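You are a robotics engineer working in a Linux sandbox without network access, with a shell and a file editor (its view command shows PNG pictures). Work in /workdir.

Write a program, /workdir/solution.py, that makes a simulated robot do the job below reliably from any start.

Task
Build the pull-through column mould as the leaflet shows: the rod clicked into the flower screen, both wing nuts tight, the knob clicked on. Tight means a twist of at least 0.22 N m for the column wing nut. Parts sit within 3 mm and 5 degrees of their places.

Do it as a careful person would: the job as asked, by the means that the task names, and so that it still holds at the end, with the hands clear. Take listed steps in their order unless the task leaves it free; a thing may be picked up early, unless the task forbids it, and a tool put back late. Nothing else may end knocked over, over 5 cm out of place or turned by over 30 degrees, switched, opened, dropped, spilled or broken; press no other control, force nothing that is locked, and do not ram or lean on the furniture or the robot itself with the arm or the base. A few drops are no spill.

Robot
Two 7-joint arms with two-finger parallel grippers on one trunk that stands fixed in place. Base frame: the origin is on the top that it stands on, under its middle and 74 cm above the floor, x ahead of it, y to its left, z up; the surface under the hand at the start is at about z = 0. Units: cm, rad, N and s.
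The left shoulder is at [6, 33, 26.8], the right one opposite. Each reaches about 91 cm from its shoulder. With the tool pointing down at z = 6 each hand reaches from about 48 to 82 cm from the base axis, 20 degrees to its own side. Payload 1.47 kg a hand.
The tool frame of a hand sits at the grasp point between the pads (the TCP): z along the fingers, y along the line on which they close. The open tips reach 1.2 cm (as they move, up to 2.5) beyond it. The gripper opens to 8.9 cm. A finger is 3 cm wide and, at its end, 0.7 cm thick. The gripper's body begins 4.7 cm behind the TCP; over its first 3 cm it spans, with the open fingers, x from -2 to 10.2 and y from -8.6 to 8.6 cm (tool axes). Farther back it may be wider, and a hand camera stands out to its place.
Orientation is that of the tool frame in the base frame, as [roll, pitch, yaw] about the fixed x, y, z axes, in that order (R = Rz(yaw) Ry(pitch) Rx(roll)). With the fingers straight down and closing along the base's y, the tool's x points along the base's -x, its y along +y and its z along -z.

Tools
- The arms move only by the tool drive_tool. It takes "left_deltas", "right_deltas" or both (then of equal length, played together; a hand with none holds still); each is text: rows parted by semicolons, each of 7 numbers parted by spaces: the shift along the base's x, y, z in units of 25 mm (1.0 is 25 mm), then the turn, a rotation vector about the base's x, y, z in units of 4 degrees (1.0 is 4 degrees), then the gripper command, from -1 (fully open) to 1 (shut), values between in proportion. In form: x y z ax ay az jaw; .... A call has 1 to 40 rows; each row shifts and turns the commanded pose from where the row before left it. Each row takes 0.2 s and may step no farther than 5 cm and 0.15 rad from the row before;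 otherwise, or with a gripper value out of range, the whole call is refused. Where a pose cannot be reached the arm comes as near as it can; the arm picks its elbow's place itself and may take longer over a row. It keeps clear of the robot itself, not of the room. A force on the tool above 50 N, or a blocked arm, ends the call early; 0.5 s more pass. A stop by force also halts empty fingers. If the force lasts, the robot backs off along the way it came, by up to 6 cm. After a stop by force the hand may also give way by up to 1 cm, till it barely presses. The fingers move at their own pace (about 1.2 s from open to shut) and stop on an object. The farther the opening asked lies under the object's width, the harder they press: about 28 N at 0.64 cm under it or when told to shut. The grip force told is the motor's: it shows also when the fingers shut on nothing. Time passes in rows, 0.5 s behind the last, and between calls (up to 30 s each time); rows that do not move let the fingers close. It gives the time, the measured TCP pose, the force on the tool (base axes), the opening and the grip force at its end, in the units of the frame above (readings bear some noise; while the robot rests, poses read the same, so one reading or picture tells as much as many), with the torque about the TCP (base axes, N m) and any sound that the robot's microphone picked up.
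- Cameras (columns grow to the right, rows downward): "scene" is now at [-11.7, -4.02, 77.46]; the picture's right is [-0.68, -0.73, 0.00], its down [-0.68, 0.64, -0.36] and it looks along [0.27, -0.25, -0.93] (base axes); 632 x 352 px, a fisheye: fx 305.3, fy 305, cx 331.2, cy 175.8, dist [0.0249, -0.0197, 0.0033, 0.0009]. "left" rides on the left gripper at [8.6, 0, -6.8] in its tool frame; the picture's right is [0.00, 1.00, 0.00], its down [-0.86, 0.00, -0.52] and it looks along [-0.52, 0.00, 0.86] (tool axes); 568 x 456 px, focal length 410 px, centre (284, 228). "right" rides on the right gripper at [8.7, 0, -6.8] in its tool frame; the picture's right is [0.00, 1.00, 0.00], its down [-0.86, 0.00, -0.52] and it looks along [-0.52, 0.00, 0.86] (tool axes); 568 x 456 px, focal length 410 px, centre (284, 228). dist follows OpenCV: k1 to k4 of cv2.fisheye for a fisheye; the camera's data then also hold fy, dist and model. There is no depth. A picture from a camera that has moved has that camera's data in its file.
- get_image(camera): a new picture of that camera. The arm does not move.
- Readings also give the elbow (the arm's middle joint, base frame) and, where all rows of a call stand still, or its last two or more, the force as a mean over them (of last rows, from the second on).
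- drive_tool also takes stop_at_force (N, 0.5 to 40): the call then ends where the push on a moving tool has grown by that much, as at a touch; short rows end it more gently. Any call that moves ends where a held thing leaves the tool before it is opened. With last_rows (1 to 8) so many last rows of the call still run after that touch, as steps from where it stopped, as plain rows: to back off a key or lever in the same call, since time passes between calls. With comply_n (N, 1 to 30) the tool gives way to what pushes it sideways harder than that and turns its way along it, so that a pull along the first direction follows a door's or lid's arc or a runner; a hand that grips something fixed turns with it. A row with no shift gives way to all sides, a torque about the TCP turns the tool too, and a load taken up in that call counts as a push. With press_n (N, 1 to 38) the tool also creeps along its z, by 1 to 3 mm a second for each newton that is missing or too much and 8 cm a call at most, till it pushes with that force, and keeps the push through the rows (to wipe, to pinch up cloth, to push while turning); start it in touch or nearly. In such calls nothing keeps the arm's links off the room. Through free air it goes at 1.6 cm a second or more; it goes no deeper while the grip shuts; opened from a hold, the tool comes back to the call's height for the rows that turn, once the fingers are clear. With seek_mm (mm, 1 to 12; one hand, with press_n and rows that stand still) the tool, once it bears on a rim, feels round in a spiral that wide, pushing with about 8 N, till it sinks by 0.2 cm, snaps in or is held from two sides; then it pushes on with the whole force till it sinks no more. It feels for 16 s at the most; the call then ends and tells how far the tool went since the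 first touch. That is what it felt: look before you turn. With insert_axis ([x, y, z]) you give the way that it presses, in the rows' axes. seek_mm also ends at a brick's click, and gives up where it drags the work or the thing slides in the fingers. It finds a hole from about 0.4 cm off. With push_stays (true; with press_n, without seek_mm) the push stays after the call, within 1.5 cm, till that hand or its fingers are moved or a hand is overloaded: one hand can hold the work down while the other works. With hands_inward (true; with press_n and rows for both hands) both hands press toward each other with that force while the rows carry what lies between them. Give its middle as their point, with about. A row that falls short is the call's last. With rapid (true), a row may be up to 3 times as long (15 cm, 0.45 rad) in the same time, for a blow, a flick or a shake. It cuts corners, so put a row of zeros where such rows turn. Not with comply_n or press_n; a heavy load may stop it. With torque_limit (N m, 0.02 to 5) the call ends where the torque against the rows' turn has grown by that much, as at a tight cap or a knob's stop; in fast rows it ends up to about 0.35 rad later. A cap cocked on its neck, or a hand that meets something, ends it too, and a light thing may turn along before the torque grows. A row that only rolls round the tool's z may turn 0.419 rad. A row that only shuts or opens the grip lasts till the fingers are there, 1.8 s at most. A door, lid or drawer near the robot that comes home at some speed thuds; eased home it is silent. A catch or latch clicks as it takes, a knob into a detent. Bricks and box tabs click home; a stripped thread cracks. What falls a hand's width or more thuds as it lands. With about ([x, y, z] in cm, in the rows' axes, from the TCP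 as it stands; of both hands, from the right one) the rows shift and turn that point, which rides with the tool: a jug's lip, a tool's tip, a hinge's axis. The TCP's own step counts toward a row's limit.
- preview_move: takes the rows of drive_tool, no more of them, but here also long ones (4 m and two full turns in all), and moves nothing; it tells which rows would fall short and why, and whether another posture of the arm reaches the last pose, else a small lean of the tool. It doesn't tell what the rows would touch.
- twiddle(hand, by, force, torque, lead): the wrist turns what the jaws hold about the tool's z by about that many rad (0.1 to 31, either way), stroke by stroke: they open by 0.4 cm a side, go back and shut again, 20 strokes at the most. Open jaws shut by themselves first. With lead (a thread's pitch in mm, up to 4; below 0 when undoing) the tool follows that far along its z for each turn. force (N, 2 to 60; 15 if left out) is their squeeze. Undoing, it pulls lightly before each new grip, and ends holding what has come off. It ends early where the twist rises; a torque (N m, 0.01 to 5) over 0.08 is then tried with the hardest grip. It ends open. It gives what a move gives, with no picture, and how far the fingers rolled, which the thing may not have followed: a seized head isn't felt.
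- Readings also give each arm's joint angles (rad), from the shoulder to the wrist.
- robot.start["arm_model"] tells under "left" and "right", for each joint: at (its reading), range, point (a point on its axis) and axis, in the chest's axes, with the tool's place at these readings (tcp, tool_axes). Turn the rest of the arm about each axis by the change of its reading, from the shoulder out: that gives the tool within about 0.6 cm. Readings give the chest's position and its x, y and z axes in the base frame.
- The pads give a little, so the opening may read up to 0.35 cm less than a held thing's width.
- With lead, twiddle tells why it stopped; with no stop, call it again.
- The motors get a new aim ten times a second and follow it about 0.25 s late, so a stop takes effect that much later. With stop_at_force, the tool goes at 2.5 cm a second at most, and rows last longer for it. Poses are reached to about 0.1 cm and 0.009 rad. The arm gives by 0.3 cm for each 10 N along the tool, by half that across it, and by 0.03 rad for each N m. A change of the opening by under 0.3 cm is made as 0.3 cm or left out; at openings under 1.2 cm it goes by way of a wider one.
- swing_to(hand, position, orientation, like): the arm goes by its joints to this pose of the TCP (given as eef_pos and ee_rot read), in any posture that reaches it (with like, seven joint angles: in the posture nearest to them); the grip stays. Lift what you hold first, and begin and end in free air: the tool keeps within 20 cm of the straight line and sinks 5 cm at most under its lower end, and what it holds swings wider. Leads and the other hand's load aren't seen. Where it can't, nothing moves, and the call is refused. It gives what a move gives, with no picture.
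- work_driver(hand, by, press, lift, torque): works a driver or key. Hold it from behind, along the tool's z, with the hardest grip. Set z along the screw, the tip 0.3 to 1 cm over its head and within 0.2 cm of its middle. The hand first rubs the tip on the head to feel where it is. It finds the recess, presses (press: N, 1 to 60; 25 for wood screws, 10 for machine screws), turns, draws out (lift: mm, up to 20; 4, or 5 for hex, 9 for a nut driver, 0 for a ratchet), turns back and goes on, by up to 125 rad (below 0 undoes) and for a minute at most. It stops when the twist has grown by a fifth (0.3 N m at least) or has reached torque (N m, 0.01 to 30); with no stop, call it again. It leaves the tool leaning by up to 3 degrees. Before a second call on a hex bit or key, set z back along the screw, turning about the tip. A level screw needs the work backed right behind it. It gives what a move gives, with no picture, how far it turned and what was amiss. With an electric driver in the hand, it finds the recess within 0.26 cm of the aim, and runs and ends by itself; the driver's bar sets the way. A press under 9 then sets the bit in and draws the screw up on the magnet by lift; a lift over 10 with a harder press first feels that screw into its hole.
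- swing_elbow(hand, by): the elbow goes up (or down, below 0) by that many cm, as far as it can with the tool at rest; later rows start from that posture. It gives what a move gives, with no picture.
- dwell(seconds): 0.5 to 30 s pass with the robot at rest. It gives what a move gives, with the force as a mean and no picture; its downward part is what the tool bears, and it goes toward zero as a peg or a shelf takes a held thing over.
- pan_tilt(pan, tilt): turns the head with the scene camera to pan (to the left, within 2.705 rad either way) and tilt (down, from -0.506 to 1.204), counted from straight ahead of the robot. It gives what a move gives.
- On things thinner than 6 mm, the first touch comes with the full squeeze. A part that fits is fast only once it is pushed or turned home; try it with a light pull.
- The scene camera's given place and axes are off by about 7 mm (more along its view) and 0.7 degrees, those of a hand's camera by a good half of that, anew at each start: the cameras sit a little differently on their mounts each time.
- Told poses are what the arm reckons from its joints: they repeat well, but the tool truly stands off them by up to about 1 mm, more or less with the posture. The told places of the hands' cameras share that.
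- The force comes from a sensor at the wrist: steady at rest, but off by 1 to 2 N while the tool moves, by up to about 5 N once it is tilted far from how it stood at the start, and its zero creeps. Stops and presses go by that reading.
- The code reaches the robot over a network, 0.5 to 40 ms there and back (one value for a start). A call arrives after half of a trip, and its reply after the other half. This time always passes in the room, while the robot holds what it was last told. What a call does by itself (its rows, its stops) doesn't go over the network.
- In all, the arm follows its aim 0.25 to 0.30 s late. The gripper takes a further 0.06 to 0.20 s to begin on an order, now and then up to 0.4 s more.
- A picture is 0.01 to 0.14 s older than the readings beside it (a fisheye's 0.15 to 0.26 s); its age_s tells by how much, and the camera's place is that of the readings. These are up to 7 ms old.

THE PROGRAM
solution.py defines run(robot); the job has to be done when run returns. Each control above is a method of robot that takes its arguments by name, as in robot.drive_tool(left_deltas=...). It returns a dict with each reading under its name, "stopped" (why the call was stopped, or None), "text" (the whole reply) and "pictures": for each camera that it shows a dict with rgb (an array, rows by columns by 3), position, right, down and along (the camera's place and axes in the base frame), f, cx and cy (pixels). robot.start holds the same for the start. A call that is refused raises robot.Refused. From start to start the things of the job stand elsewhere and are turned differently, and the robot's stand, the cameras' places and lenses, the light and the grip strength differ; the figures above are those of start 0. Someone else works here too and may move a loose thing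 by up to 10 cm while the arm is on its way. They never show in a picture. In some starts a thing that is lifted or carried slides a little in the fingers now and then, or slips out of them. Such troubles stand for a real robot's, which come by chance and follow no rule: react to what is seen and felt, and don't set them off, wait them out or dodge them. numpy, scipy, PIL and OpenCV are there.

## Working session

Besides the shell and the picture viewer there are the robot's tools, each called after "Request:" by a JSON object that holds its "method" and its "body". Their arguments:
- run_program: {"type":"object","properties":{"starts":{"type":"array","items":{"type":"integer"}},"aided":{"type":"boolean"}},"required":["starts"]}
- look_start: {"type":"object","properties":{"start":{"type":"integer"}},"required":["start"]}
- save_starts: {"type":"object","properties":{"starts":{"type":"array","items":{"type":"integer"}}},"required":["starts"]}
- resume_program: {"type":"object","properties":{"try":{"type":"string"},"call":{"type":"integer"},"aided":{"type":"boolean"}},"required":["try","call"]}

Start 0 reads:
time: 0.0
left_eef_pos: [38.86, -4.3, 28.58]
left_ee_rot: [-3.142, 0.0, 3.142]
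left_force: [0.0, 0.0, 0.0]
left_ft_torque: [0.0, 0.0, 0.0]
left_width: 8.88
left_gripper_force: 0.2
left_joint angles: [0.757, 0.065, 0.094, 1.799, -0.007, 1.279, -2.288]
left_elbow: [10.79, 27.78, 55.71]
right_eef_pos: [40.02, -50.08, 29.86]
right_ee_rot: [-3.141, 0.0, 3.142]
right_force: [0.0, 0.0, 0.0]
right_ft_torque: [0.0, 0.0, 0.0]
right_width: 8.88
right_gripper_force: 0.0
right_joint angles: [-1.096, -0.394, 0.529, 2.169, 0.201, 1.323, 2.491]
right_elbow: [5.1, -25.49, 55.61]
chest position: [-0.01, -0.0, 26.79]
chest axes: [[1.0, 0.0004, 0.0], [-0.0004, 1.0, 0.0], [0.0, 0.0, 1.0]]
head pan, tilt: [-0.75, 1.201]
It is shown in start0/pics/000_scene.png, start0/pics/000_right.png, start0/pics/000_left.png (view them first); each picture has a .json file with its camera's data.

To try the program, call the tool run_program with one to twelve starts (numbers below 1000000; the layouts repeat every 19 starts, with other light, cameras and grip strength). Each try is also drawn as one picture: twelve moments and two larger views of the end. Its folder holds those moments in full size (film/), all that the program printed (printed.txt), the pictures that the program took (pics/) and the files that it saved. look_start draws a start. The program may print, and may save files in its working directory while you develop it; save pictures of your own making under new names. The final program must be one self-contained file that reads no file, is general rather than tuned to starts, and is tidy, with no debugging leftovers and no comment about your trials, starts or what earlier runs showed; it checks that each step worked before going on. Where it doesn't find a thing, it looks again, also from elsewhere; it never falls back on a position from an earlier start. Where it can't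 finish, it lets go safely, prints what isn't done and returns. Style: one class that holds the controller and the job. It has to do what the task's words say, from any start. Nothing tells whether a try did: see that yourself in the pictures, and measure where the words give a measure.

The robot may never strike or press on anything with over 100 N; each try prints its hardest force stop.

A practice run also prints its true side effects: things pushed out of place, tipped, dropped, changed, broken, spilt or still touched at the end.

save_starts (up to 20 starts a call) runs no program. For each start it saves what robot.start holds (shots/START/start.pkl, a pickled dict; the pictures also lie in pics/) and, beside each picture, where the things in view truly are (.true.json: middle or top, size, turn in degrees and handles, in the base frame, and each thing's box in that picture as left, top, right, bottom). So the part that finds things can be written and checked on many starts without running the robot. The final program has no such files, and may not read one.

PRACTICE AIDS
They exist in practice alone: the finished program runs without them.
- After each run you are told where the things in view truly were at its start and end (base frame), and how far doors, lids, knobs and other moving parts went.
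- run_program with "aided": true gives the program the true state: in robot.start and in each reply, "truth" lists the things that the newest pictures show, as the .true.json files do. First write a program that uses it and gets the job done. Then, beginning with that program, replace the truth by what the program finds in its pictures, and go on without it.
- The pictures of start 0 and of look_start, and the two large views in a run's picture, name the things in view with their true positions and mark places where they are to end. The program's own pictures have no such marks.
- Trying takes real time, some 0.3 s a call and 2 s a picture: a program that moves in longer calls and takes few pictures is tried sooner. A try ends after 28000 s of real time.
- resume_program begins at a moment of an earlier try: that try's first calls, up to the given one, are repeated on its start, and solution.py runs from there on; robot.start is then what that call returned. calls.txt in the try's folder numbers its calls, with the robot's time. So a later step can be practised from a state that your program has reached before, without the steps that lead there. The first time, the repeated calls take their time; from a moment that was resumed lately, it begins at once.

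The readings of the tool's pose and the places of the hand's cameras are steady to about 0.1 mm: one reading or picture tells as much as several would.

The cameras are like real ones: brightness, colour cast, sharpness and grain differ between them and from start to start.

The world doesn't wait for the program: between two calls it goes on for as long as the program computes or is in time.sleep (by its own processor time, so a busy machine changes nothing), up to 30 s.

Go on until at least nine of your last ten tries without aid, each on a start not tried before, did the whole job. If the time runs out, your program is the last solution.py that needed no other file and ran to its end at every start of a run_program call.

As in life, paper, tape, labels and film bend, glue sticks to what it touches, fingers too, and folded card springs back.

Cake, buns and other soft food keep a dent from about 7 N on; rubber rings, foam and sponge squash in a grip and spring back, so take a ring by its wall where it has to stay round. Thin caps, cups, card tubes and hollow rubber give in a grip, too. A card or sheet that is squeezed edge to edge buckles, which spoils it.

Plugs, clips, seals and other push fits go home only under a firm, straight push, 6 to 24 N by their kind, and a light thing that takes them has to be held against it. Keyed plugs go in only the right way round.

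```bash
cd /workdir && ls -laR . | head -50 && cat start0/pics/*.json && nproc && free -g && python3 -c "import cv2, scipy, numpy; print(cv2.__version__, scipy.__version__, numpy.__version__)"
```

```text
.:
total 16
drwxr-xr-x  4 agent agent 4096 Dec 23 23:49 .
drwxr-xr-x 22 root  root  4096 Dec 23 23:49 ..
drwxr-xr-x  2 agent agent 4096 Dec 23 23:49 pics
drwxr-xr-x  3 agent agent 4096 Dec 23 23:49 start0

./pics:
total 8
drwxr-xr-x 2 agent agent 4096 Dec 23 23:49 .
drwxr-xr-x 4 agent agent 4096 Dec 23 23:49 ..

./start0:
total 12
drwxr-xr-x 3 agent agent 4096 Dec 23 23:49 .
drwxr-xr-x 4 agent agent 4096 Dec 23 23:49 ..
drwxr-xr-x 2 agent agent 4096 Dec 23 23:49 pics

./start0/pics:
total 1012
drwxr-xr-x 2 agent agent   4096 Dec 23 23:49 .
drwxr-xr-x 3 agent agent   4096 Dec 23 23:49 ..
-rw-r--r-- 1 agent agent    193 Jan  1  1970 000_left.json
-rw-r--r-- 1 agent agent 297500 Jan  1  1970 000_left.png
-rw-r--r-- 1 agent agent    195 Jan  1  1970 000_right.json
-rw-r--r-- 1 agent agent 347461 Jan  1  1970 000_right.png
-rw-r--r-- 1 agent agent    269 Jan  1  1970 000_scene.json
-rw-r--r-- 1 agent agent 367574 Jan  1  1970 000_scene.png
{"position": [30.16, -4.32, 35.37], "right": [0.001, 1.0, -0.0003], "down": [0.8564, -0.0007, 0.5164], "along": [0.5164, -0.0008, -0.8564], "f": 409.6, "cx": 284.0, "cy": 228.0, "age_s": 0.041}{"position": [31.35, -50.12, 36.66], "right": [-0.0003, 1.0, -0.0012], "down": [0.8565, 0.0008, 0.5161], "along": [0.5161, -0.0008, -0.8565], "f": 409.6, "cx": 284.0, "cy": 228.0, "age_s": 0.034}{"position": [-11.7, -4.02, 77.46], "right": [-0.6815, -0.7318, 0.0], "down": [-0.682, 0.6352, -0.3624], "along": [0.2652, -0.247, -0.932], "f": 305.3, "cx": 331.2, "cy": 175.8, "fy": 305.0, "dist": [0.0249, -0.0197, 0.0033, 0.0009], "model": "fisheye", "age_s":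 0.245}2
               total        used        free      shared  buff/cache   available
Mem:               3           0           3           0           0           3
Swap:              0           0           0
4.12.0 1.16.1 2.3.5
```

View /workdir/start0/pics/000_scene.png

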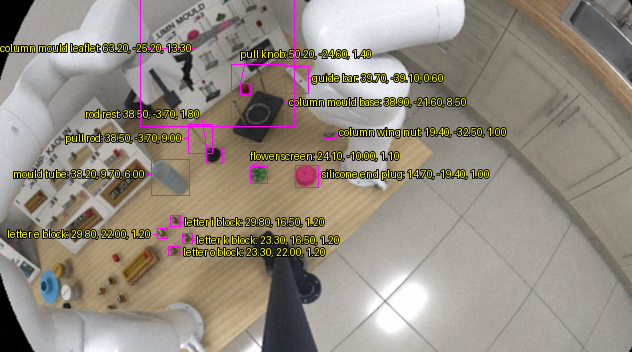

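View /workdir/start0/pics/000_right.png

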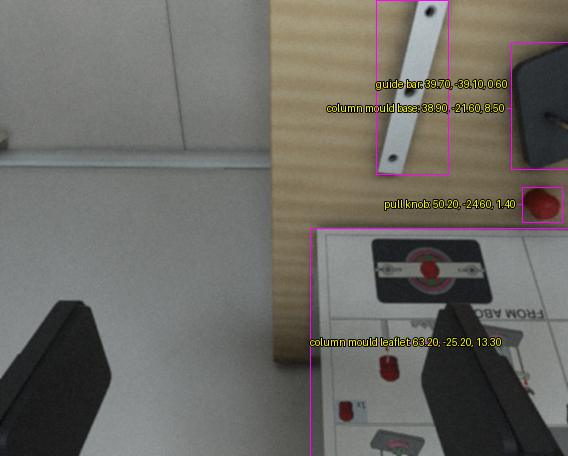

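View /workdir/start0/pics/000_left.png

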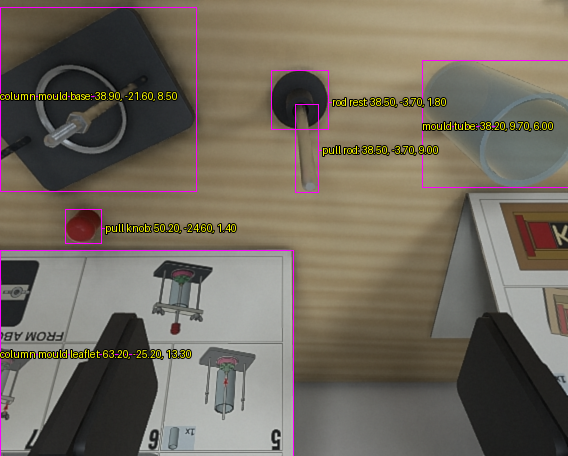

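Request:
{"method": "save_starts", "body": {"starts": [0,1,2,3,4,5,6,7,8,9,10,11,12,13,14,15,16,17,18]}}

```text
shots/0: start.pkl, pics/000_scene.true.json, pics/000_right.true.json, pics/000_left.true.json
shots/1: start.pkl, pics/000_scene.true.json, pics/000_right.true.json, pics/000_left.true.json
shots/2: start.pkl, pics/000_scene.true.json, pics/000_right.true.json, pics/000_left.true.json
shots/3: start.pkl, pics/000_scene.true.json, pics/000_right.true.json, pics/000_left.true.json
shots/4: start.pkl, pics/000_scene.true.json, pics/000_right.true.json, pics/000_left.true.json
shots/5: start.pkl, pics/000_scene.true.json, pics/000_right.true.json, pics/000_left.true.json
shots/6: start.pkl, pics/000_scene.true.json, pics/000_right.true.json, pics/000_left.true.json
shots/7: start.pkl, pics/000_scene.true.json, pics/000_right.true.json, pics/000_left.true.json
shots/8: start.pkl, pics/000_scene.true.json, pics/000_right.true.json, pics/000_left.true.json
shots/9: start.pkl, pics/000_scene.true.json, pics/000_right.true.json, pics/000_left.true.json
shots/10: start.pkl, pics/000_scene.true.json, pics/000_right.true.json, pics/000_left.true.json
shots/11: start.pkl, pics/000_scene.true.json, pics/000_right.true.json, pics/000_left.true.json
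shots/12: start.pkl, pics/000_scene.true.json, pics/000_right.true.json, pics/000_left.true.json
shots/13: start.pkl, pics/000_scene.true.json, pics/000_right.true.json, pics/000_left.true.json
shots/14: start.pkl, pics/000_scene.true.json, pics/000_right.true.json, pics/000_left.true.json
shots/15: start.pkl, pics/000_scene.true.json, pics/000_right.true.json, pics/000_left.true.json
shots/16: start.pkl, pics/000_scene.true.json, pics/000_right.true.json, pics/000_left.true.json
shots/17: start.pkl, pics/000_scene.true.json, pics/000_right.true.json, pics/000_left.true.json
shots/18: start.pkl, pics/000_scene.true.json, pics/000_right.true.json, pics/000_left.true.json
```

```bash
cd /workdir && ls -R shots/0 && cat shots/0/pics/000_scene.true.json && echo && cat shots/0/pics/000_left.true.json && python3 -c "
import pickle
d=pickle.load(open('shots/0/start.pkl','rb'))
for k,v in d.items():
    if k=='pictures':
        for c,p in v.items(): print(c,{a:(b if a!='rgb' else b.shape) for a,b in p.items()})
    else: print(k,':',v)
"
```

```text
shots/0:
pics
start.pkl

shots/0/pics:
000_left.json
000_left.png
000_left.true.json
000_right.json
000_right.png
000_right.true.json
000_scene.json
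000_scene.png
000_scene.true.json
{"time_s": 0.0, "things": [{"name": "column mould base", "centre": [38.9, -21.6, 8.5], "size": [16.0, 10.0, 17.0], "yaw": -66.0, "tilt": 0, "foot_top_z": [0.0, 17.0], "box": [231, 64, 285, 143]}, {"name": "silicone end plug", "centre": [14.7, -19.4, 1.0], "size": [6.2, 6.2, 2.0], "yaw": 129.0, "tilt": 0, "foot_top_z": [0.0, 2.1], "box": [295, 165, 318, 187]}, {"name": "flower screen", "centre": [24.1, -10.0, 1.1], "size": [4.8, 4.8, 2.2], "yaw": 160.0, "tilt": 0, "foot_top_z": [0.0, 2.2], "box": [250, 166, 267, 183]}, {"name": "mould tube", "centre": [38.2, 9.7, 6.0], "size": [5.8, 5.8, 12.0], "yaw": -138.0, "tilt": 0, "foot_top_z": [0.0, 12.0], "box": [151, 159, 189, 195]}, {"name": "guide bar", "centre": [39.7, -39.1, 0.6], "size": [14.8, 2.2, 1.2], "yaw": -5.0, "tilt": 0, "foot_top_z": [0.0, 1.2], "box": [285, 66, 308, 93]}, {"name": "pull rod", "centre": [38.5, -3.7, 9.0], "size": [0.8, 0.8, 17.0], "yaw": -62.0, "tilt": 0, "foot_top_z": [0.5, 17.5], "box": [188, 124, 212, 153]}, {"name": "pull knob", "centre": [50.2, -24.6, 1.4], "size": [2.7, 2.7, 2.8], "yaw": -151.0, "tilt": 0, "foot_top_z": [0.0, 2.8], "box": [240, 83, 250, 94]}, {"name": "column wing nut", "centre": [19.4, -32.5, 1.0], "size": [3.8, 1.6, 2.0], "yaw": -132.0, "tilt": 0, "foot_top_z": [0.0, 2.0], "box": [323, 131, 335, 138]}, {"name": "rod rest", "centre": [38.5, -3.7, 1.8], "size": [4.8, 4.8, 3.5], "yaw": -62.0, "tilt": 0, "foot_top_z": [0.0, 3.5], "box": [206, 147, 222, 163]}, {"name": "letter i block", "centre": [29.8, 16.5, 1.2], "size": [1.0, 2.0, 2.4], "yaw": -90.0, "tilt": 0, "foot_top_z": [0.0, 2.5], "box": [170, 215, 180, 226]}, {"name": "column mould leaflet", "centre": [63.2, -25.2, 13.3], "size": [42.0, 19.3, 26.5], "yaw": -90.0, "tilt": 0, "foot_top_z":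 [0.0, 26.5], "box": [140, -31, 294, 126]}, {"name": "letter k block", "centre": [23.3, 16.5, 1.2], "size": [1.4, 2.0, 2.4], "yaw": 90.0, "tilt": 0, "foot_top_z": [0.0, 2.5], "box": [182, 233, 192, 243]}, {"name": "letter e block", "centre": [29.8, 22.0, 1.2], "size": [1.4, 2.0, 2.4], "yaw": -90.0, "tilt": 0, "foot_top_z": [0.0, 2.5], "box": [157, 228, 167, 238]}, {"name": "letter o block", "centre": [23.3, 22.0, 1.2], "size": [1.4, 2.0, 2.4], "yaw": -90.0, "tilt": 0, "foot_top_z": [0.0, 2.5], "box": [168, 246, 179, 255]}]}
{"time_s": 0.0, "things": [{"name": "column mould base", "centre": [38.9, -21.6, 8.5], "size": [16.0, 10.0, 17.0], "yaw": -66.0, "tilt": 0, "foot_top_z": [0.0, 17.0], "box": [0, 7, 196, 191]}, {"name": "silicone end plug", "centre": [14.7, -19.4, 1.0], "size": [6.2, 6.2, 2.0], "yaw": 129.0, "tilt": 0, "foot_top_z": [0.0, 2.1]}, {"name": "flower screen", "centre": [24.1, -10.0, 1.1], "size": [4.8, 4.8, 2.2], "yaw": 160.0, "tilt": 0, "foot_top_z": [0.0, 2.2]}, {"name": "mould tube", "centre": [38.2, 9.7, 6.0], "size": [5.8, 5.8, 12.0], "yaw": -138.0, "tilt": 0, "foot_top_z": [0.0, 12.0], "box": [422, 60, 568, 187]}, {"name": "guide bar", "centre": [39.7, -39.1, 0.6], "size": [14.8, 2.2, 1.2], "yaw": -5.0, "tilt": 0, "foot_top_z": [0.0, 1.2]}, {"name": "pull rod", "centre": [38.5, -3.7, 9.0], "size": [0.8, 0.8, 17.0], "yaw": -62.0, "tilt": 0, "foot_top_z": [0.5, 17.5], "box": [295, 104, 318, 192]}, {"name": "pull knob", "centre": [50.2, -24.6, 1.4], "size": [2.7, 2.7, 2.8], "yaw": -151.0, "tilt": 0, "foot_top_z": [0.0, 2.8], "box": [65, 209, 101, 243]}, {"name": "column wing nut", "centre": [19.4, -32.5, 1.0], "size": [3.8, 1.6, 2.0], "yaw": -132.0, "tilt": 0, "foot_top_z": [0.0, 2.0]}, {"name": "rod rest", "centre": [38.5, -3.7, 1.8], "size": [4.8, 4.8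, 3.5], "yaw": -62.0, "tilt": 0, "foot_top_z": [0.0, 3.5], "box": [271, 70, 328, 129]}, {"name": "letter i block", "centre": [29.8, 16.5, 1.2], "size": [1.0, 2.0, 2.4], "yaw": -90.0, "tilt": 0, "foot_top_z": [0.0, 2.5]}, {"name": "column mould leaflet", "centre": [63.2, -25.2, 13.3], "size": [42.0, 19.3, 26.5], "yaw": -90.0, "tilt": 0, "foot_top_z": [0.0, 26.5], "box": [0, 250, 293, 456]}, {"name": "letter k block", "centre": [23.3, 16.5, 1.2], "size": [1.4, 2.0, 2.4], "yaw": 90.0, "tilt": 0, "foot_top_z": [0.0, 2.5]}, {"name": "letter e block", "centre": [29.8, 22.0, 1.2], "size": [1.4, 2.0, 2.4], "yaw": -90.0, "tilt": 0, "foot_top_z": [0.0, 2.5]}, {"name": "letter o block", "centre": [23.3, 22.0, 1.2], "size": [1.4, 2.0, 2.4], "yaw": -90.0, "tilt": 0, "foot_top_z": [0.0, 2.5]}]}stopped : None
text : time: 0.0
left_eef_pos: [38.86, -4.3, 28.58]
left_ee_rot: [-3.142, 0.0, 3.142]
left_force: [0.0, 0.0, 0.0]
left_ft_torque: [0.0, 0.0, 0.0]
left_width: 8.88
left_gripper_force: 0.2
left_joint angles: [0.757, 0.065, 0.094, 1.799, -0.007, 1.279, -2.288]
left_elbow: [10.79, 27.78, 55.71]
right_eef_pos: [40.02, -50.08, 29.86]
right_ee_rot: [-3.141, 0.0, 3.142]
right_force: [0.0, 0.0, 0.0]
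right_ft_torque: [0.0, 0.0, 0.0]
right_width: 8.88
right_gripper_force: 0.0
right_joint angles: [-1.096, -0.394, 0.529, 2.169, 0.201, 1.323, 2.491]
right_elbow: [5.1, -25.49, 55.61]
chest position: [-0.01, -0.0, 26.79]
chest axes: [[1.0, 0.0004, 0.0], [-0.0004, 1.0, 0.0], [0.0, 0.0, 1.0]]
head pan, tilt: [-0.75, 1.201]
time : 0.0
left_eef_pos : [38.86, -4.3, 28.58]
left_ee_rot : [-3.142, 0.0, 3.142]
left_force : [0.0, 0.0, 0.0]
left_ft_torque : [0.0, 0.0, 0.0]
left_width : 8.88
left_gripper_force : 0.2
left_joint angles : [0.757, 0.065, 0.094, 1.799, -0.007, 1.279, -2.288]
left_elbow : [10.79, 27.78, 55.71]
right_eef_pos : [40.02, -50.08, 29.86]
right_ee_rot : [-3.141, 0.0, 3.142]
right_force : [0.0, 0.0, 0.0]
right_ft_torque : [0.0, 0.0, 0.0]
right_width : 8.88
right_gripper_force : 0.0
right_joint angles : [-1.096, -0.394, 0.529, 2.169, 0.201, 1.323, 2.491]
right_elbow : [5.1, -25.49, 55.61]
chest position : [-0.01, -0.0, 26.79]
chest axes : [[1.0, 0.0004, 0.0], [-0.0004, 1.0, 0.0], [0.0, 0.0, 1.0]]
head pan, tilt : [-0.75, 1.201]
scene {'position': array([-11.7 ,  -4.02,  77.46]), 'right': array([-0.6815, -0.7318,  0.    ]), 'down': array([-0.682 ,  0.6352, -0.3624]), 'along': array([ 0.2652, -0.247 , -0.932 ]), 'f': 305.3, 'cx': 331.2, 'cy': 175.8, 'fy': 305.0, 'dist': array([ 0.0249, -0.0197,  0.0033,  0.0009]), 'model': 'fisheye', 'age_s': 0.245, 'rgb': (352, 632, 3)}
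right {'position': array([ 31.35, -50.12,  36.66]), 'right': array([-3.0e-04,  1.0e+00, -1.2e-03]), 'down': array([8.565e-01, 8.000e-04, 5.161e-01]), 'along': array([ 5.161e-01, -8.000e-04, -8.565e-01]), 'f': 409.6, 'cx': 284.0, 'cy': 228.0, 'age_s': 0.034, 'rgb': (456, 568, 3)}
left {'position': array([30.16, -4.32, 35.37]), 'right': array([ 1.e-03,  1.e+00, -3.e-04]), 'down': array([ 8.564e-01, -7.000e-04,  5.164e-01]), 'along': array([ 5.164e-01, -8.000e-04, -8.564e-01]), 'f': 409.6, 'cx': 284.0, 'cy': 228.0, 'age_s': 0.041, 'rgb': (456, 568, 3)}
arm_model : {'left': {'at': [0.75782, 0.06388, 0.09425, 1.79909, -0.00663, 1.27933, -2.28882], 'range': [[-3.05433, 3.05433], [-2.02458, 2.05949], [-3.05433, 3.05433], [-0.05236, 3.15905], [-3.05433, 3.05433], [-1.65806, 3.10669], [-3.05433, 3.05433]], 'point': [[6.0, 33.0, 0.0], [6.0, 33.0, 0.0], [7.36, 31.71, 29.24], [10.81, 27.77, 28.91], [33.87, 1.4, 26.47], [33.87, 1.4, 26.47], [38.86, -4.32, 16.77]], 'axis': [[0.0, 0.0, -1.0], [0.6873, 0.7264, 0.0], [-0.0464, 0.0439, -0.998], [0.7525, 0.6586, -0.006], [-0.6294, 0.7218, 0.2878], [0.7537, 0.6572, 0.0003], [0.0001, -0.0006, 1.0]], 'slides': [False, False, False, False, False, False, False], 'tcp': [38.86, -4.31, 1.79], 'tool_axes': [[-1.0, 0.0009, 0.0001], [0.0009, 1.0, 0.0006], [-0.0001, 0.0006, -1.0]]}, 'right': {'at': [-1.09519, -0.39514, 0.52866, 2.16927, 0.20124, 1.32331, 2.49041], 'range': [[-3.05433, 3.05433], [-2.02458, 2.05949], [-3.05433, 3.05433], [-0.05236, 3.15905], [-3.05433, 3.05433], [-1.65806, 3.10669], [-3.05433, 3.05433]], 'point': [[6.0, -33.0, 0.0], [6.0, -33.0, 0.0], [0.84, -22.97, 27.05], [5.11, -25.48, 28.79], [33.94, -45.49, 27.75], [33.94, -45.49, 27.75], [39.99, -50.1, 18.05]], 'axis': [[0.0, 0.0, 1.0], [0.8891, 0.4578, 0.0], [-0.1762, 0.3422, 0.923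], [0.5546, 0.8092, -0.1941], [0.7712, -0.5874, -0.2453], [0.6059, 0.7956, -0.0003], [-0.0004, -0.0001, -1.0]], 'slides': [False, False, False, False, False, False, False], 'tcp': [39.98, -50.1, 3.07], 'tool_axes': [[-1.0, -0.0003, 0.0004], [-0.0003, 1.0, -0.0001], [-0.0004, -0.0001, -1.0]]}}
```

```bash
cd /workdir && python3 -c "
import json,pickle
for s in range(19):
    d=pickle.load(open(f'shots/{s}/start.pkl','rb'))
    print('---',s,d['left_eef_pos'],d['right_eef_pos'],d.get('head pan, tilt'),d['pictures']['scene']['position'])
    seen={}
    for c in ['scene','left','right']:
        t=json.load(open(f'shots/{s}/pics/000_{c}.true.json'))
        if s==0 and c=='scene': print(type(t))
        for o in (t if isinstance(t,list) else t.get('things',t)):
            seen[o['name']]=o
    for n,o in seen.items():
        if 'letter' in n: continue
        print('  ',{k:v for k,v in o.items() if k not in('box',)})
" | head -100
```

```text
--- 0 [38.86, -4.3, 28.58] [40.02, -50.08, 29.86] [-0.75, 1.201] [-11.7   -4.02  77.46]
<class 'dict'>
   {'name': 'column mould base', 'centre': [38.9, -21.6, 8.5], 'size': [16.0, 10.0, 17.0], 'yaw': -66.0, 'tilt': 0, 'foot_top_z': [0.0, 17.0]}
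   {'name': 'silicone end plug', 'centre': [14.7, -19.4, 1.0], 'size': [6.2, 6.2, 2.0], 'yaw': 129.0, 'tilt': 0, 'foot_top_z': [0.0, 2.1]}
   {'name': 'flower screen', 'centre': [24.1, -10.0, 1.1], 'size': [4.8, 4.8, 2.2], 'yaw': 160.0, 'tilt': 0, 'foot_top_z': [0.0, 2.2]}
   {'name': 'mould tube', 'centre': [38.2, 9.7, 6.0], 'size': [5.8, 5.8, 12.0], 'yaw': -138.0, 'tilt': 0, 'foot_top_z': [0.0, 12.0]}
   {'name': 'guide bar', 'centre': [39.7, -39.1, 0.6], 'size': [14.8, 2.2, 1.2], 'yaw': -5.0, 'tilt': 0, 'foot_top_z': [0.0, 1.2]}
   {'name': 'pull rod', 'centre': [38.5, -3.7, 9.0], 'size': [0.8, 0.8, 17.0], 'yaw': -62.0, 'tilt': 0, 'foot_top_z': [0.5, 17.5]}
   {'name': 'pull knob', 'centre': [50.2, -24.6, 1.4], 'size': [2.7, 2.7, 2.8], 'yaw': -151.0, 'tilt': 0, 'foot_top_z': [0.0, 2.8]}
   {'name': 'column wing nut', 'centre': [19.4, -32.5, 1.0], 'size': [3.8, 1.6, 2.0], 'yaw': -132.0, 'tilt': 0, 'foot_top_z': [0.0, 2.0]}
   {'name': 'rod rest', 'centre': [38.5, -3.7, 1.8], 'size': [4.8, 4.8, 3.5], 'yaw': -62.0, 'tilt': 0, 'foot_top_z': [0.0, 3.5]}
   {'name': 'column mould leaflet', 'centre': [63.2, -25.2, 13.3], 'size': [42.0, 19.3, 26.5], 'yaw': -90.0, 'tilt': 0, 'foot_top_z': [0.0, 26.5]}
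--- 1 [45.81, -6.53, 24.69] [35.4, -47.97, 33.17] [-0.093, 1.201] [-10.14  -0.54  77.46]
   {'name': 'column mould base', 'centre': [36.6, -22.2, 8.5], 'size': [16.0, 10.0, 17.0], 'yaw': -94.0, 'tilt': 0, 'foot_top_z': [0.0, 17.0]}
   {'name': 'silicone end plug', 'centre': [12.0, -19.5, 1.0], 'size': [6.2, 6.2, 2.0], 'yaw': 147.0, 'tilt': 0, 'foot_top_z': [0.0, 2.1]}
   {'name': 'flower screen', 'centre': [48.6, -20.4, 1.1], 'size': [4.8, 4.8, 2.2], 'yaw': -41.0, 'tilt': 0, 'foot_top_z': [0.0, 2.2]}
   {'name': 'mould tube', 'centre': [31.7, 10.9, 6.0], 'size': [5.8, 5.8, 12.0], 'yaw': 99.0, 'tilt': 0, 'foot_top_z': [0.0, 12.0]}
   {'name': 'guide bar', 'centre': [47.1, -43.4, 0.6], 'size': [14.8, 2.2, 1.2], 'yaw': 178.0, 'tilt': 0, 'foot_top_z': [0.0, 1.2]}
   {'name': 'pull rod', 'centre': [33.2, -3.1, 9.0], 'size': [0.8, 0.8, 17.0], 'yaw': -92.0, 'tilt': 0, 'foot_top_z': [0.5, 17.5]}
   {'name': 'pull knob', 'centre': [47.6, -13.2, 1.4], 'size': [2.7, 2.7, 2.8], 'yaw': -4.0, 'tilt': 0, 'foot_top_z': [0.0, 2.8]}
   {'name': 'column wing nut', 'centre': [26.7, -36.3, 1.0], 'size': [3.8, 1.6, 2.0], 'yaw': -150.0, 'tilt': 0, 'foot_top_z': [0.0, 2.0]}
   {'name': 'column mould leaflet', 'centre': [65.1, -14.3, 13.3], 'size': [42.0, 19.3, 26.5], 'yaw': -90.0, 'tilt': 0, 'foot_top_z': [0.0, 26.5]}
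   {'name': 'rod rest', 'centre': [33.2, -3.1, 1.8], 'size': [4.8, 4.8, 3.5], 'yaw': -92.0, 'tilt': 0, 'foot_top_z': [0.0, 3.5]}
   {'name': 'soap stamp leaflet', 'centre': [56.7, 33.5, 13.3], 'size': [42.0, 19.3, 26.5], 'yaw': -90.0, 'tilt': 0, 'foot_top_z': [0.0, 26.5]}
--- 2 [52.89, 1.71, 29.08] [35.59, -29.62, 33.54] [-0.305, 0.881] [-8.21 -2.46 79.71]
   {'name': 'column mould base', 'centre': [32.0, -8.8, 8.5], 'size': [16.0, 10.0, 17.0], 'yaw': 126.0, 'tilt': 0, 'foot_top_z': [0.0, 17.0]}
   {'name': 'silicone end plug', 'centre': [39.7, 21.3, 1.0], 'size': [6.2, 6.2, 2.0], 'yaw': 64.0, 'tilt': 0, 'foot_top_z': [0.0, 2.1]}
   {'name': 'flower screen', 'centre': [32.3, 5.3, 1.1], 'size': [4.8, 4.8, 2.2], 'yaw': -157.0, 'tilt': 0, 'foot_top_z': [0.0, 2.2]}
   {'name': 'mould tube', 'centre': [30.5, 16.0, 6.0], 'size': [5.8, 5.8, 12.0], 'yaw': 14.0, 'tilt': 0, 'foot_top_z': [0.0, 12.0]}
   {'name': 'guide bar', 'centre': [15.6, -24.4, 0.6], 'size': [14.8, 2.2, 1.2], 'yaw': -175.0, 'tilt': 0, 'foot_top_z': [0.0, 1.2]}
   {'name': 'pull rod', 'centre': [45.2, -3.9, 9.0], 'size': [0.8, 0.8, 17.0], 'yaw': -100.0, 'tilt': 0, 'foot_top_z': [0.5, 17.5]}
   {'name': 'pull knob', 'centre': [36.1, -22.7, 1.4], 'size': [2.7, 2.7, 2.8], 'yaw': -157.0, 'tilt': 0, 'foot_top_z': [0.0, 2.8]}
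   {'name': 'column wing nut', 'centre': [14.7, -6.0, 1.0], 'size': [3.8, 1.6, 2.0], 'yaw': -23.0, 'tilt': 0, 'foot_top_z': [0.0, 2.0]}
   {'name': 'column mould leaflet', 'centre': [64.5, -12.1, 13.3], 'size': [42.0, 19.3, 26.5], 'yaw': -92.0, 'tilt': 0, 'foot_top_z': [0.0, 26.5]}
   {'name': 'rod rest', 'centre': [45.2, -3.9, 1.8], 'size': [4.8, 4.8, 3.5], 'yaw': -100.0, 'tilt': 0, 'foot_top_z': [0.0, 3.5]}
--- 3 [45.7, 7.06, 25.18] [35.8, -29.4, 32.32] [0.077, 1.201] [-10.13   0.45  77.46]
   {'name': 'column mould base', 'centre': [31.8, -7.7, 8.5], 'size': [16.0, 10.0, 17.0], 'yaw': -12.0, 'tilt': 0, 'foot_top_z': [0.0, 17.0]}
   {'name': 'silicone end plug', 'centre': [28.1, 7.3, 1.0], 'size': [6.2, 6.2, 2.0], 'yaw': 78.0, 'tilt': 0, 'foot_top_z': [0.0, 2.1]}
   {'name': 'flower screen', 'centre': [36.9, 3.4, 1.1], 'size': [4.8, 4.8, 2.2], 'yaw': -78.0, 'tilt': 0, 'foot_top_z': [0.0, 2.2]}
   {'name': 'mould tube', 'centre': [32.8, 17.4, 6.0], 'size': [5.8, 5.8, 12.0], 'yaw': 138.0, 'tilt': 0, 'foot_top_z': [0.0, 12.0]}
   {'name': 'guide bar', 'centre': [34.3, -28.2, 0.6], 'size': [14.8, 2.2, 1.2], 'yaw': 32.0, 'tilt': 0, 'foot_top_z': [0.0, 1.2]}
   {'name': 'pull rod', 'centre': [45.9, 2.4, 9.0], 'size': [0.8, 0.8, 17.0], 'yaw': -100.0, 'tilt': 0, 'foot_top_z': [0.5, 17.5]}
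   {'name': 'pull knob', 'centre': [45.2, -12.1, 1.4], 'size': [2.7, 2.7, 2.8], 'yaw': 97.0, 'tilt': 0, 'foot_top_z': [0.0, 2.8]}
   {'name': 'column wing nut', 'centre': [43.7, -20.0, 1.0], 'size': [3.8, 1.6, 2.0], 'yaw': 19.0, 'tilt': 0, 'foot_top_z': [0.0, 2.0]}
   {'name': 'rod rest', 'centre': [45.9, 2.4, 1.8], 'size': [4.8, 4.8, 3.5], 'yaw': -100.0, 'tilt': 0, 'foot_top_z': [0.0, 3.5]}
   {'name': 'column mould leaflet', 'centre': [61.3, -7.9, 13.3], 'size': [42.0, 19.3, 26.5], 'yaw': -89.0, 'tilt': 0, 'foot_top_z': [0.0, 26.5]}
   {'name': 'soap stamp leaflet', 'centre': [56.7, 43.5, 13.3], 'size': [42.0, 19.3, 26.5], 'yaw': -90.0, 'tilt': 0, 'foot_top_z': [0.0, 26.5]}
--- 4 [38.52, -7.25, 32.49] [34.09, -47.68, 35.25] [-0.595, 1.122] [-10.6   -3.66  77.94]
   {'name': 'column mould base', 'centre': [13.1, -14.5, 8.5], 'size': [16.0, 10.0, 17.0], 'yaw': 170.0, 'tilt': 0, 'foot_top_z': [0.0, 17.0]}
   {'name': 'silicone end plug', 'centre': [32.7, 6.2, 1.0], 'size': [6.2, 6.2, 2.0], 'yaw': -44.0, 'tilt': 0, 'foot_top_z': [0.0, 2.1]}
   {'name': 'flower screen', 'centre': [38.8, -18.8, 1.1], 'size': [4.8, 4.8, 2.2], 'yaw': -66.0, 'tilt': 0, 'foot_top_z': [0.0, 2.2]}
   {'name': 'mould tube', 'centre': [18.0, 12.1, 6.0], 'size': [5.8, 5.8, 12.0], 'yaw': 114.0, 'tilt': 0, 'foot_top_z': [0.0, 12.0]}
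   {'name': 'guide bar', 'centre': [37.3, -38.6, 0.6], 'size': [14.8, 2.2, 1.2], 'yaw': -165.0, 'tilt': 0, 'foot_top_z': [0.0, 1.2]}
   {'name': 'pull rod', 'centre': [32.9, -3.1, 9.0], 'size': [0.8, 0.8, 17.0], 'yaw': -114.0, 'tilt': 0, 'foot_top_z': [0.5, 17.5]}
   {'name': 'column wing nut', 'centre': [17.3, -29.9, 1.0], 'size': [3.8, 1.6, 2.0], 'yaw': 95.0, 'tilt': 0, 'foot_top_z': [0.0, 2.0]}
   {'name': 'column mould leaflet', 'centre': [58.6, -12.0, 13.3], 'size': [42.0, 19.3, 26.5], 'yaw': -92.0, 'tilt': 0, 'foot_top_z': [0.0, 26.5]}
   {'name': 'rod rest', 'centre': [32.9, -3.1, 1.8], 'size': [4.8, 4.8, 3.5], 'yaw': -114.0, 'tilt': 0, 'foot_top_z': [0.0, 3.5]}
--- 5 [38.87, -4.93, 30.2] [44.04, -46.63, 27.49] [0.309, 0.895] [-8.3   2.45 79.6 ]
   {'name': 'column mould base', 'centre': [39.9, -26.8, 8.5], 'size': [16.0, 10.0, 17.0], 'yaw': 3.0, 'tilt': 0, 'foot_top_z': [0.0, 17.0]}
   {'name': 'silicone end plug', 'centre': [22.5, 0.1, 1.0], 'size': [6.2, 6.2, 2.0], 'yaw': 57.0, 'tilt': 0, 'foot_top_z': [0.0, 2.1]}
   {'name': 'flower screen', 'centre': [39.7, -14.7, 1.1], 'size': [4.8, 4.8, 2.2], 'yaw': 140.0, 'tilt': 0, 'foot_top_z': [0.0, 2.2]}
   {'name': 'mould tube', 'centre': [40.8, 9.3, 6.0], 'size': [5.8, 5.8, 12.0], 'yaw': 36.0, 'tilt': 0, 'foot_top_z': [0.0, 12.0]}
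   {'name': 'guide bar', 'centre': [17.0, -16.7, 0.6], 'size': [14.8, 2.2, 1.2], 'yaw': 141.0, 'tilt': 0, 'foot_top_z': [0.0, 1.2]}
   {'name': 'pull rod', 'centre': [37.8, -0.5, 9.0], 'size': [0.8, 0.8, 17.0], 'yaw': -76.0, 'tilt': 0, 'foot_top_z': [0.5, 17.5]}
   {'name': 'pull knob', 'centre': [44.0, -37.4, 1.4], 'size': [2.7, 2.7, 2.8], 'yaw': -139.0, 'tilt': 0, 'foot_top_z': [0.0, 2.8]}
   {'name': 'column wing nut', 'centre': [32.8, -38.9, 1.0], 'size': [3.8, 1.6, 2.0], 'yaw': 23.0, 'tilt': 0, 'foot_top_z': [0.0, 2.0]}
   {'name': 'rod rest', 'centre': [37.8, -0.5, 1.8], 'size': [4.8, 4.8, 3.5], 'yaw': -76.0, 'tilt': 0, 'foot_top_z': [0.0, 3.5]}
   {'name': 'column mould leaflet', 'centre': [64.9, -22.1, 13.3], 'size': [42.0, 19.3, 26.5], 'yaw': -90.0, 'tilt': 0, 'foot_top_z': [0.0, 26.5]}
--- 6 [46.28, -1.43, 31.29] [36.51, -55.36, 33.87] [-0.848, 0.986] [-11.03  -5.64  78.89]
   {'name': 'column mould base', 'centre': [26.5, -33.4, 8.5], 'size': [16.0, 10.0, 17.0], 'yaw': 174.0, 'tilt': 0, 'foot_top_z': [0.0, 17.0]}
   {'name': 'silicone end plug', 'centre': [12.1, -16.0, 1.0], 'size': [6.2, 6.2, 2.0], 'yaw': 86.0, 'tilt': 0, 'foot_top_z': [0.0, 2.1]}
   {'name': 'flower screen', 'centre': [33.9, 2.4, 1.1], 'size': [4.8, 4.8, 2.2], 'yaw': 98.0, 'tilt': 0, 'foot_top_z': [0.0, 2.2]}
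   {'name': 'mould tube', 'centre': [24.1, 1.6, 6.0], 'size': [5.8, 5.8, 12.0], 'yaw': -114.0, 'tilt': 0, 'foot_top_z': [0.0, 12.0]}
   {'name': 'pull rod', 'centre': [37.2, -6.9, 9.0], 'size': [0.8, 0.8, 17.0], 'yaw': -126.0, 'tilt': 0, 'foot_top_z': [0.5, 17.5]}
   {'name': 'pull knob', 'centre': [39.5, -39.3, 1.4], 'size': [2.7, 2.7, 2.8], 'yaw': 133.0, 'tilt': 0, 'foot_top_z': [0.0, 2.8]}
   {'name': 'column wing nut', 'centre': [26.1, -10.8, 1.0], 'size': [3.8, 1.6, 2.0], 'yaw': -98.0, 'tilt': 0, 'foot_top_z': [0.0, 2.0]}
   {'name': 'rod rest', 'centre': [37.2, -6.9, 1.8], 'size': [4.8, 4.8, 3.5], 'yaw': -126.0, 'tilt': 0, 'foot_top_z': [0.0, 3.5]}
   {'name': 'soap stamp leaflet', 'centre': [51.7, 28.5, 13.3], 'size': [42.0, 19.3, 26.5], 'yaw': -90.0, 'tilt': 0, 'foot_top_z': [0.0, 26.5]}
   {'name': 'column mould leaflet', 'centre': [58.2, -30.3, 13.3], 'size': [42.0, 19.3, 26.5], 'yaw': -87.0, 'tilt': 0, 'foot_top_z': [0.0, 26.5]}
--- 7 [46.1, -4.21, 22.35] [40.66, -49.55, 30.86] [-0.646, 1.131] [-10.85  -3.87  77.88]
   {'name': 'column mould base', 'centre': [40.3, -19.6, 8.5], 'size': [16.0, 10.0, 17.0], 'yaw': 38.0, 'tilt': 0, 'foot_top_z': [0.0, 17.0]}
   {'name': 'silicone end plug', 'centre': [16.4, -7.9, 1.0], 'size': [6.2, 6.2, 2.0], 'yaw': 84.0, 'tilt': 0, 'foot_top_z': [0.0, 2.1]}
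   {'name': 'flower screen', 'centre': [43.9, 7.5, 1.1], 'size': [4.8, 4.8, 2.2], 'yaw': -50.0, 'tilt': 0, 'foot_top_z': [0.0, 2.2]}
   {'name': 'mould tube', 'centre': [34.5, -2.4, 6.0], 'size': [5.8, 5.8, 12.0], 'yaw': -20.0, 'tilt': 0, 'foot_top_z': [0.0, 12.0]}
   {'name': 'guide bar', 'centre': [24.1, -38.1, 0.6], 'size': [14.8, 2.2, 1.2], 'yaw': -31.0, 'tilt': 0, 'foot_top_z': [0.0, 1.2]}
   {'name': 'pull rod', 'centre': [42.6, -5.6, 9.0], 'size': [0.8, 0.8, 17.0], 'yaw': -91.0, 'tilt': 0, 'foot_top_z': [0.5, 17.5]}
   {'name': 'pull knob', 'centre': [34.1, -33.4, 1.4], 'size': [2.7, 2.7, 2.8], 'yaw': 84.0, 'tilt': 0, 'foot_top_z': [0.0, 2.8]}
   {'name': 'column wing nut', 'centre': [45.6, -34.8, 1.0], 'size': [3.8, 1.6, 2.0], 'yaw': 149.0, 'tilt': 0, 'foot_top_z': [0.0, 2.0]}
   {'name': 'rod rest', 'centre': [42.6, -5.6, 1.8], 'size': [4.8, 4.8, 3.5], 'yaw': -91.0, 'tilt': 0, 'foot_top_z': [0.0, 3.5]}
   {'name': 'column mould leaflet', 'centre': [64.3, -17.9, 13.3], 'size': [42.0, 19.3, 26.5], 'yaw': -90.0, 'tilt': 0, 'foot_top_z': [0.0, 26.5]}
   {'name': 'soap stamp leaflet', 'centre': [56.7, 33.5, 13.3], 'size': [42.0, 19.3, 26.5], 'yaw': -90.0, 'tilt': 0, 'foot_top_z': [0.0, 26.5]}
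--- 8 [38.94, -4.1, 27.86] [35.52, -38.66, 33.7] [-0.023, 0.824] [-7.5  -0.2  80.19]
   {'name': 'column mould base', 'centre': [34.0, -26.9, 8.5], 'size': [16.0, 10.0, 17.0], 'yaw': -108.0, 'tilt': 0, 'foot_top_z': [0.0, 17.0]}
   {'name': 'silicone end plug', 'centre': [9.8, -11.2, 1.0], 'size': [6.2, 6.2, 2.0], 'yaw': 79.0, 'tilt': 0, 'foot_top_z': [0.0, 2.1]}
   {'name': 'flower screen', 'centre': [13.7, -25.2, 1.1], 'size': [4.8, 4.8, 2.2], 'yaw': -65.0, 'tilt': 0, 'foot_top_z': [0.0, 2.2]}
   {'name': 'mould tube', 'centre': [30.2, 3.7, 6.0], 'size': [5.8, 5.8, 12.0], 'yaw': 36.0, 'tilt': 0, 'foot_top_z': [0.0, 12.0]}
   {'name': 'guide bar', 'centre': [46.1, -37.6, 0.6], 'size': [14.8, 2.2, 1.2], 'yaw': 98.0, 'tilt': 0, 'foot_top_z': [0.0, 1.2]}
   {'name': 'pull rod', 'centre': [42.7, -10.4, 9.0], 'size': [0.8, 0.8, 17.0], 'yaw': -97.0, 'tilt': 0, 'foot_top_z': [0.5, 17.5]}
   {'name': 'pull knob', 'centre': [16.5, -17.6, 1.4], 'size': [2.7, 2.7, 2.8], 'yaw': 12.0, 'tilt': 0, 'foot_top_z': [0.0, 2.8]}
   {'name': 'column wing nut', 'centre': [32.2, -40.5, 1.0], 'size': [3.8, 1.6, 2.0], 'yaw': 16.0, 'tilt': 0, 'foot_top_z': [0.0, 2.0]}Traceback (most recent call last):
  File "<string>", line 14, in <module>
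    print('  ',{k:v for k,v in o.items() if k not in('box',)})
    ~~~~~^^^^^^^^^^^^^^^^^^^^^^^^^^^^^^^^^^^^^^^^^^^^^^^^^^^^^
BrokenPipeError: [Errno 32] Broken pipe
```

```bash
cd /workdir && mkdir -p dev && cat > dev/layouts.py <<'E'
import json,pickle
short={'column mould base':'base','silicone end plug':'plug','flower screen':'scr','mould tube':'tube','guide bar':'bar','pull rod':'rod','pull knob':'knob','column wing nut':'nut','column mould leaflet':'leaf','soap stamp leaflet':'leaf2'}
for s in range(19):
    seen={}
    for c in ['scene','left','right']:
        for o in json.load(open(f'shots/{s}/pics/000_{c}.true.json'))['things']: seen[o['name']]=o
    out=f'{s:2d} '
    for n,k in short.items():
        if n in seen:
            o=seen[n]; out+=f"{k}({o['centre'][0]:.0f},{o['centre'][1]:.0f}"+(f",{o['yaw']:.0f}°" if k in('base','bar') else '')+") "
        else: out+=k+'(-) '
    print(out,[n for n in seen if n not in short and 'letter' not in n and n!='rod rest'])
E
python3 dev/layouts.py
python3 -c "
from PIL import Image
W=Image.new('RGB',(632*3,352*3))
for i in range(9): W.paste(Image.open(f'shots/{i+1}/pics/000_scene.png'),(632*(i%3),352*(i//3)))
W.save('dev/m.png')"
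```

```text
 0 base(39,-22,-66°) plug(15,-19) scr(24,-10) tube(38,10) bar(40,-39,-5°) rod(38,-4) knob(50,-25) nut(19,-32) leaf(63,-25) leaf2(-)  []
 1 base(37,-22,-94°) plug(12,-20) scr(49,-20) tube(32,11) bar(47,-43,178°) rod(33,-3) knob(48,-13) nut(27,-36) leaf(65,-14) leaf2(57,34)  []
 2 base(32,-9,126°) plug(40,21) scr(32,5) tube(30,16) bar(16,-24,-175°) rod(45,-4) knob(36,-23) nut(15,-6) leaf(64,-12) leaf2(-)  []
 3 base(32,-8,-12°) plug(28,7) scr(37,3) tube(33,17) bar(34,-28,32°) rod(46,2) knob(45,-12) nut(44,-20) leaf(61,-8) leaf2(57,44)  []
 4 base(13,-14,170°) plug(33,6) scr(39,-19) tube(18,12) bar(37,-39,-165°) rod(33,-3) knob(-) nut(17,-30) leaf(59,-12) leaf2(-)  []
 5 base(40,-27,3°) plug(22,0) scr(40,-15) tube(41,9) bar(17,-17,141°) rod(38,-0) knob(44,-37) nut(33,-39) leaf(65,-22) leaf2(-)  []
 6 base(26,-33,174°) plug(12,-16) scr(34,2) tube(24,2) bar(-) rod(37,-7) knob(40,-39) nut(26,-11) leaf(58,-30) leaf2(52,28)  []
 7 base(40,-20,38°) plug(16,-8) scr(44,8) tube(34,-2) bar(24,-38,-31°) rod(43,-6) knob(34,-33) nut(46,-35) leaf(64,-18) leaf2(57,34)  []
 8 base(34,-27,-108°) plug(10,-11) scr(14,-25) tube(30,4) bar(46,-38,98°) rod(43,-10) knob(16,-18) nut(32,-40) leaf(60,-25) leaf2(52,28)  []
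 9 base(20,-9,-100°) plug(35,-22) scr(45,-30) tube(37,15) bar(30,-30,-172°) rod(45,0) knob(46,-12) nut(45,-5) leaf(64,-13) leaf2(-)  []
10 base(33,-34,-81°) plug(26,-4) scr(52,-5) tube(38,-16) bar(13,-53,29°) rod(47,-14) knob(25,-51) nut(20,-34) leaf(63,-32) leaf2(57,24)  []
11 base(30,-7,177°) plug(29,19) scr(19,11) tube(49,-10) bar(30,-21,48°) rod(34,8) knob(43,-28) nut(50,-21) leaf(64,-10) leaf2(-)  []
12 base(37,-27,-141°) plug(19,-14) scr(20,5) tube(44,-3) bar(22,-28,-78°) rod(34,-10) knob(45,-15) nut(38,-44) leaf(64,-21) leaf2(-)  []
13 base(34,-7,-5°) plug(18,2) scr(34,-27) tube(20,16) bar(40,-22,91°) rod(39,8) knob(16,-13) nut(46,-25) leaf(59,-10) leaf2(-)  []
14 base(17,-8,-153°) plug(19,10) scr(35,12) tube(35,-0) bar(21,-23,176°) rod(44,-4) knob(39,-14) nut(24,-32) leaf(60,-15) leaf2(52,38)  []
15 base(38,-19,-82°) plug(24,5) scr(44,5) tube(35,2) bar(23,-15,-87°) rod(44,-4) knob(43,-48) nut(48,-32) leaf(64,-23) leaf2(-)  []
16 base(36,-9,2°) plug(21,-1) scr(35,5) tube(42,16) bar(56,-31,10°) rod(46,2) knob(43,-20) nut(30,-28) leaf(62,-5) leaf2(-)  []
17 base(44,-34,-79°) plug(36,7) scr(48,-3) tube(29,-5) bar(28,-22,177°) rod(41,-12) knob(15,-24) nut(20,-14) leaf(64,-20) leaf2(57,34)  []
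18 base(15,1,3°) plug(17,-15) scr(14,11) tube(39,7) bar(35,-32,-159°) rod(28,-9) knob(15,-24) nut(42,-21) leaf(57,-16) leaf2(-)  []
```

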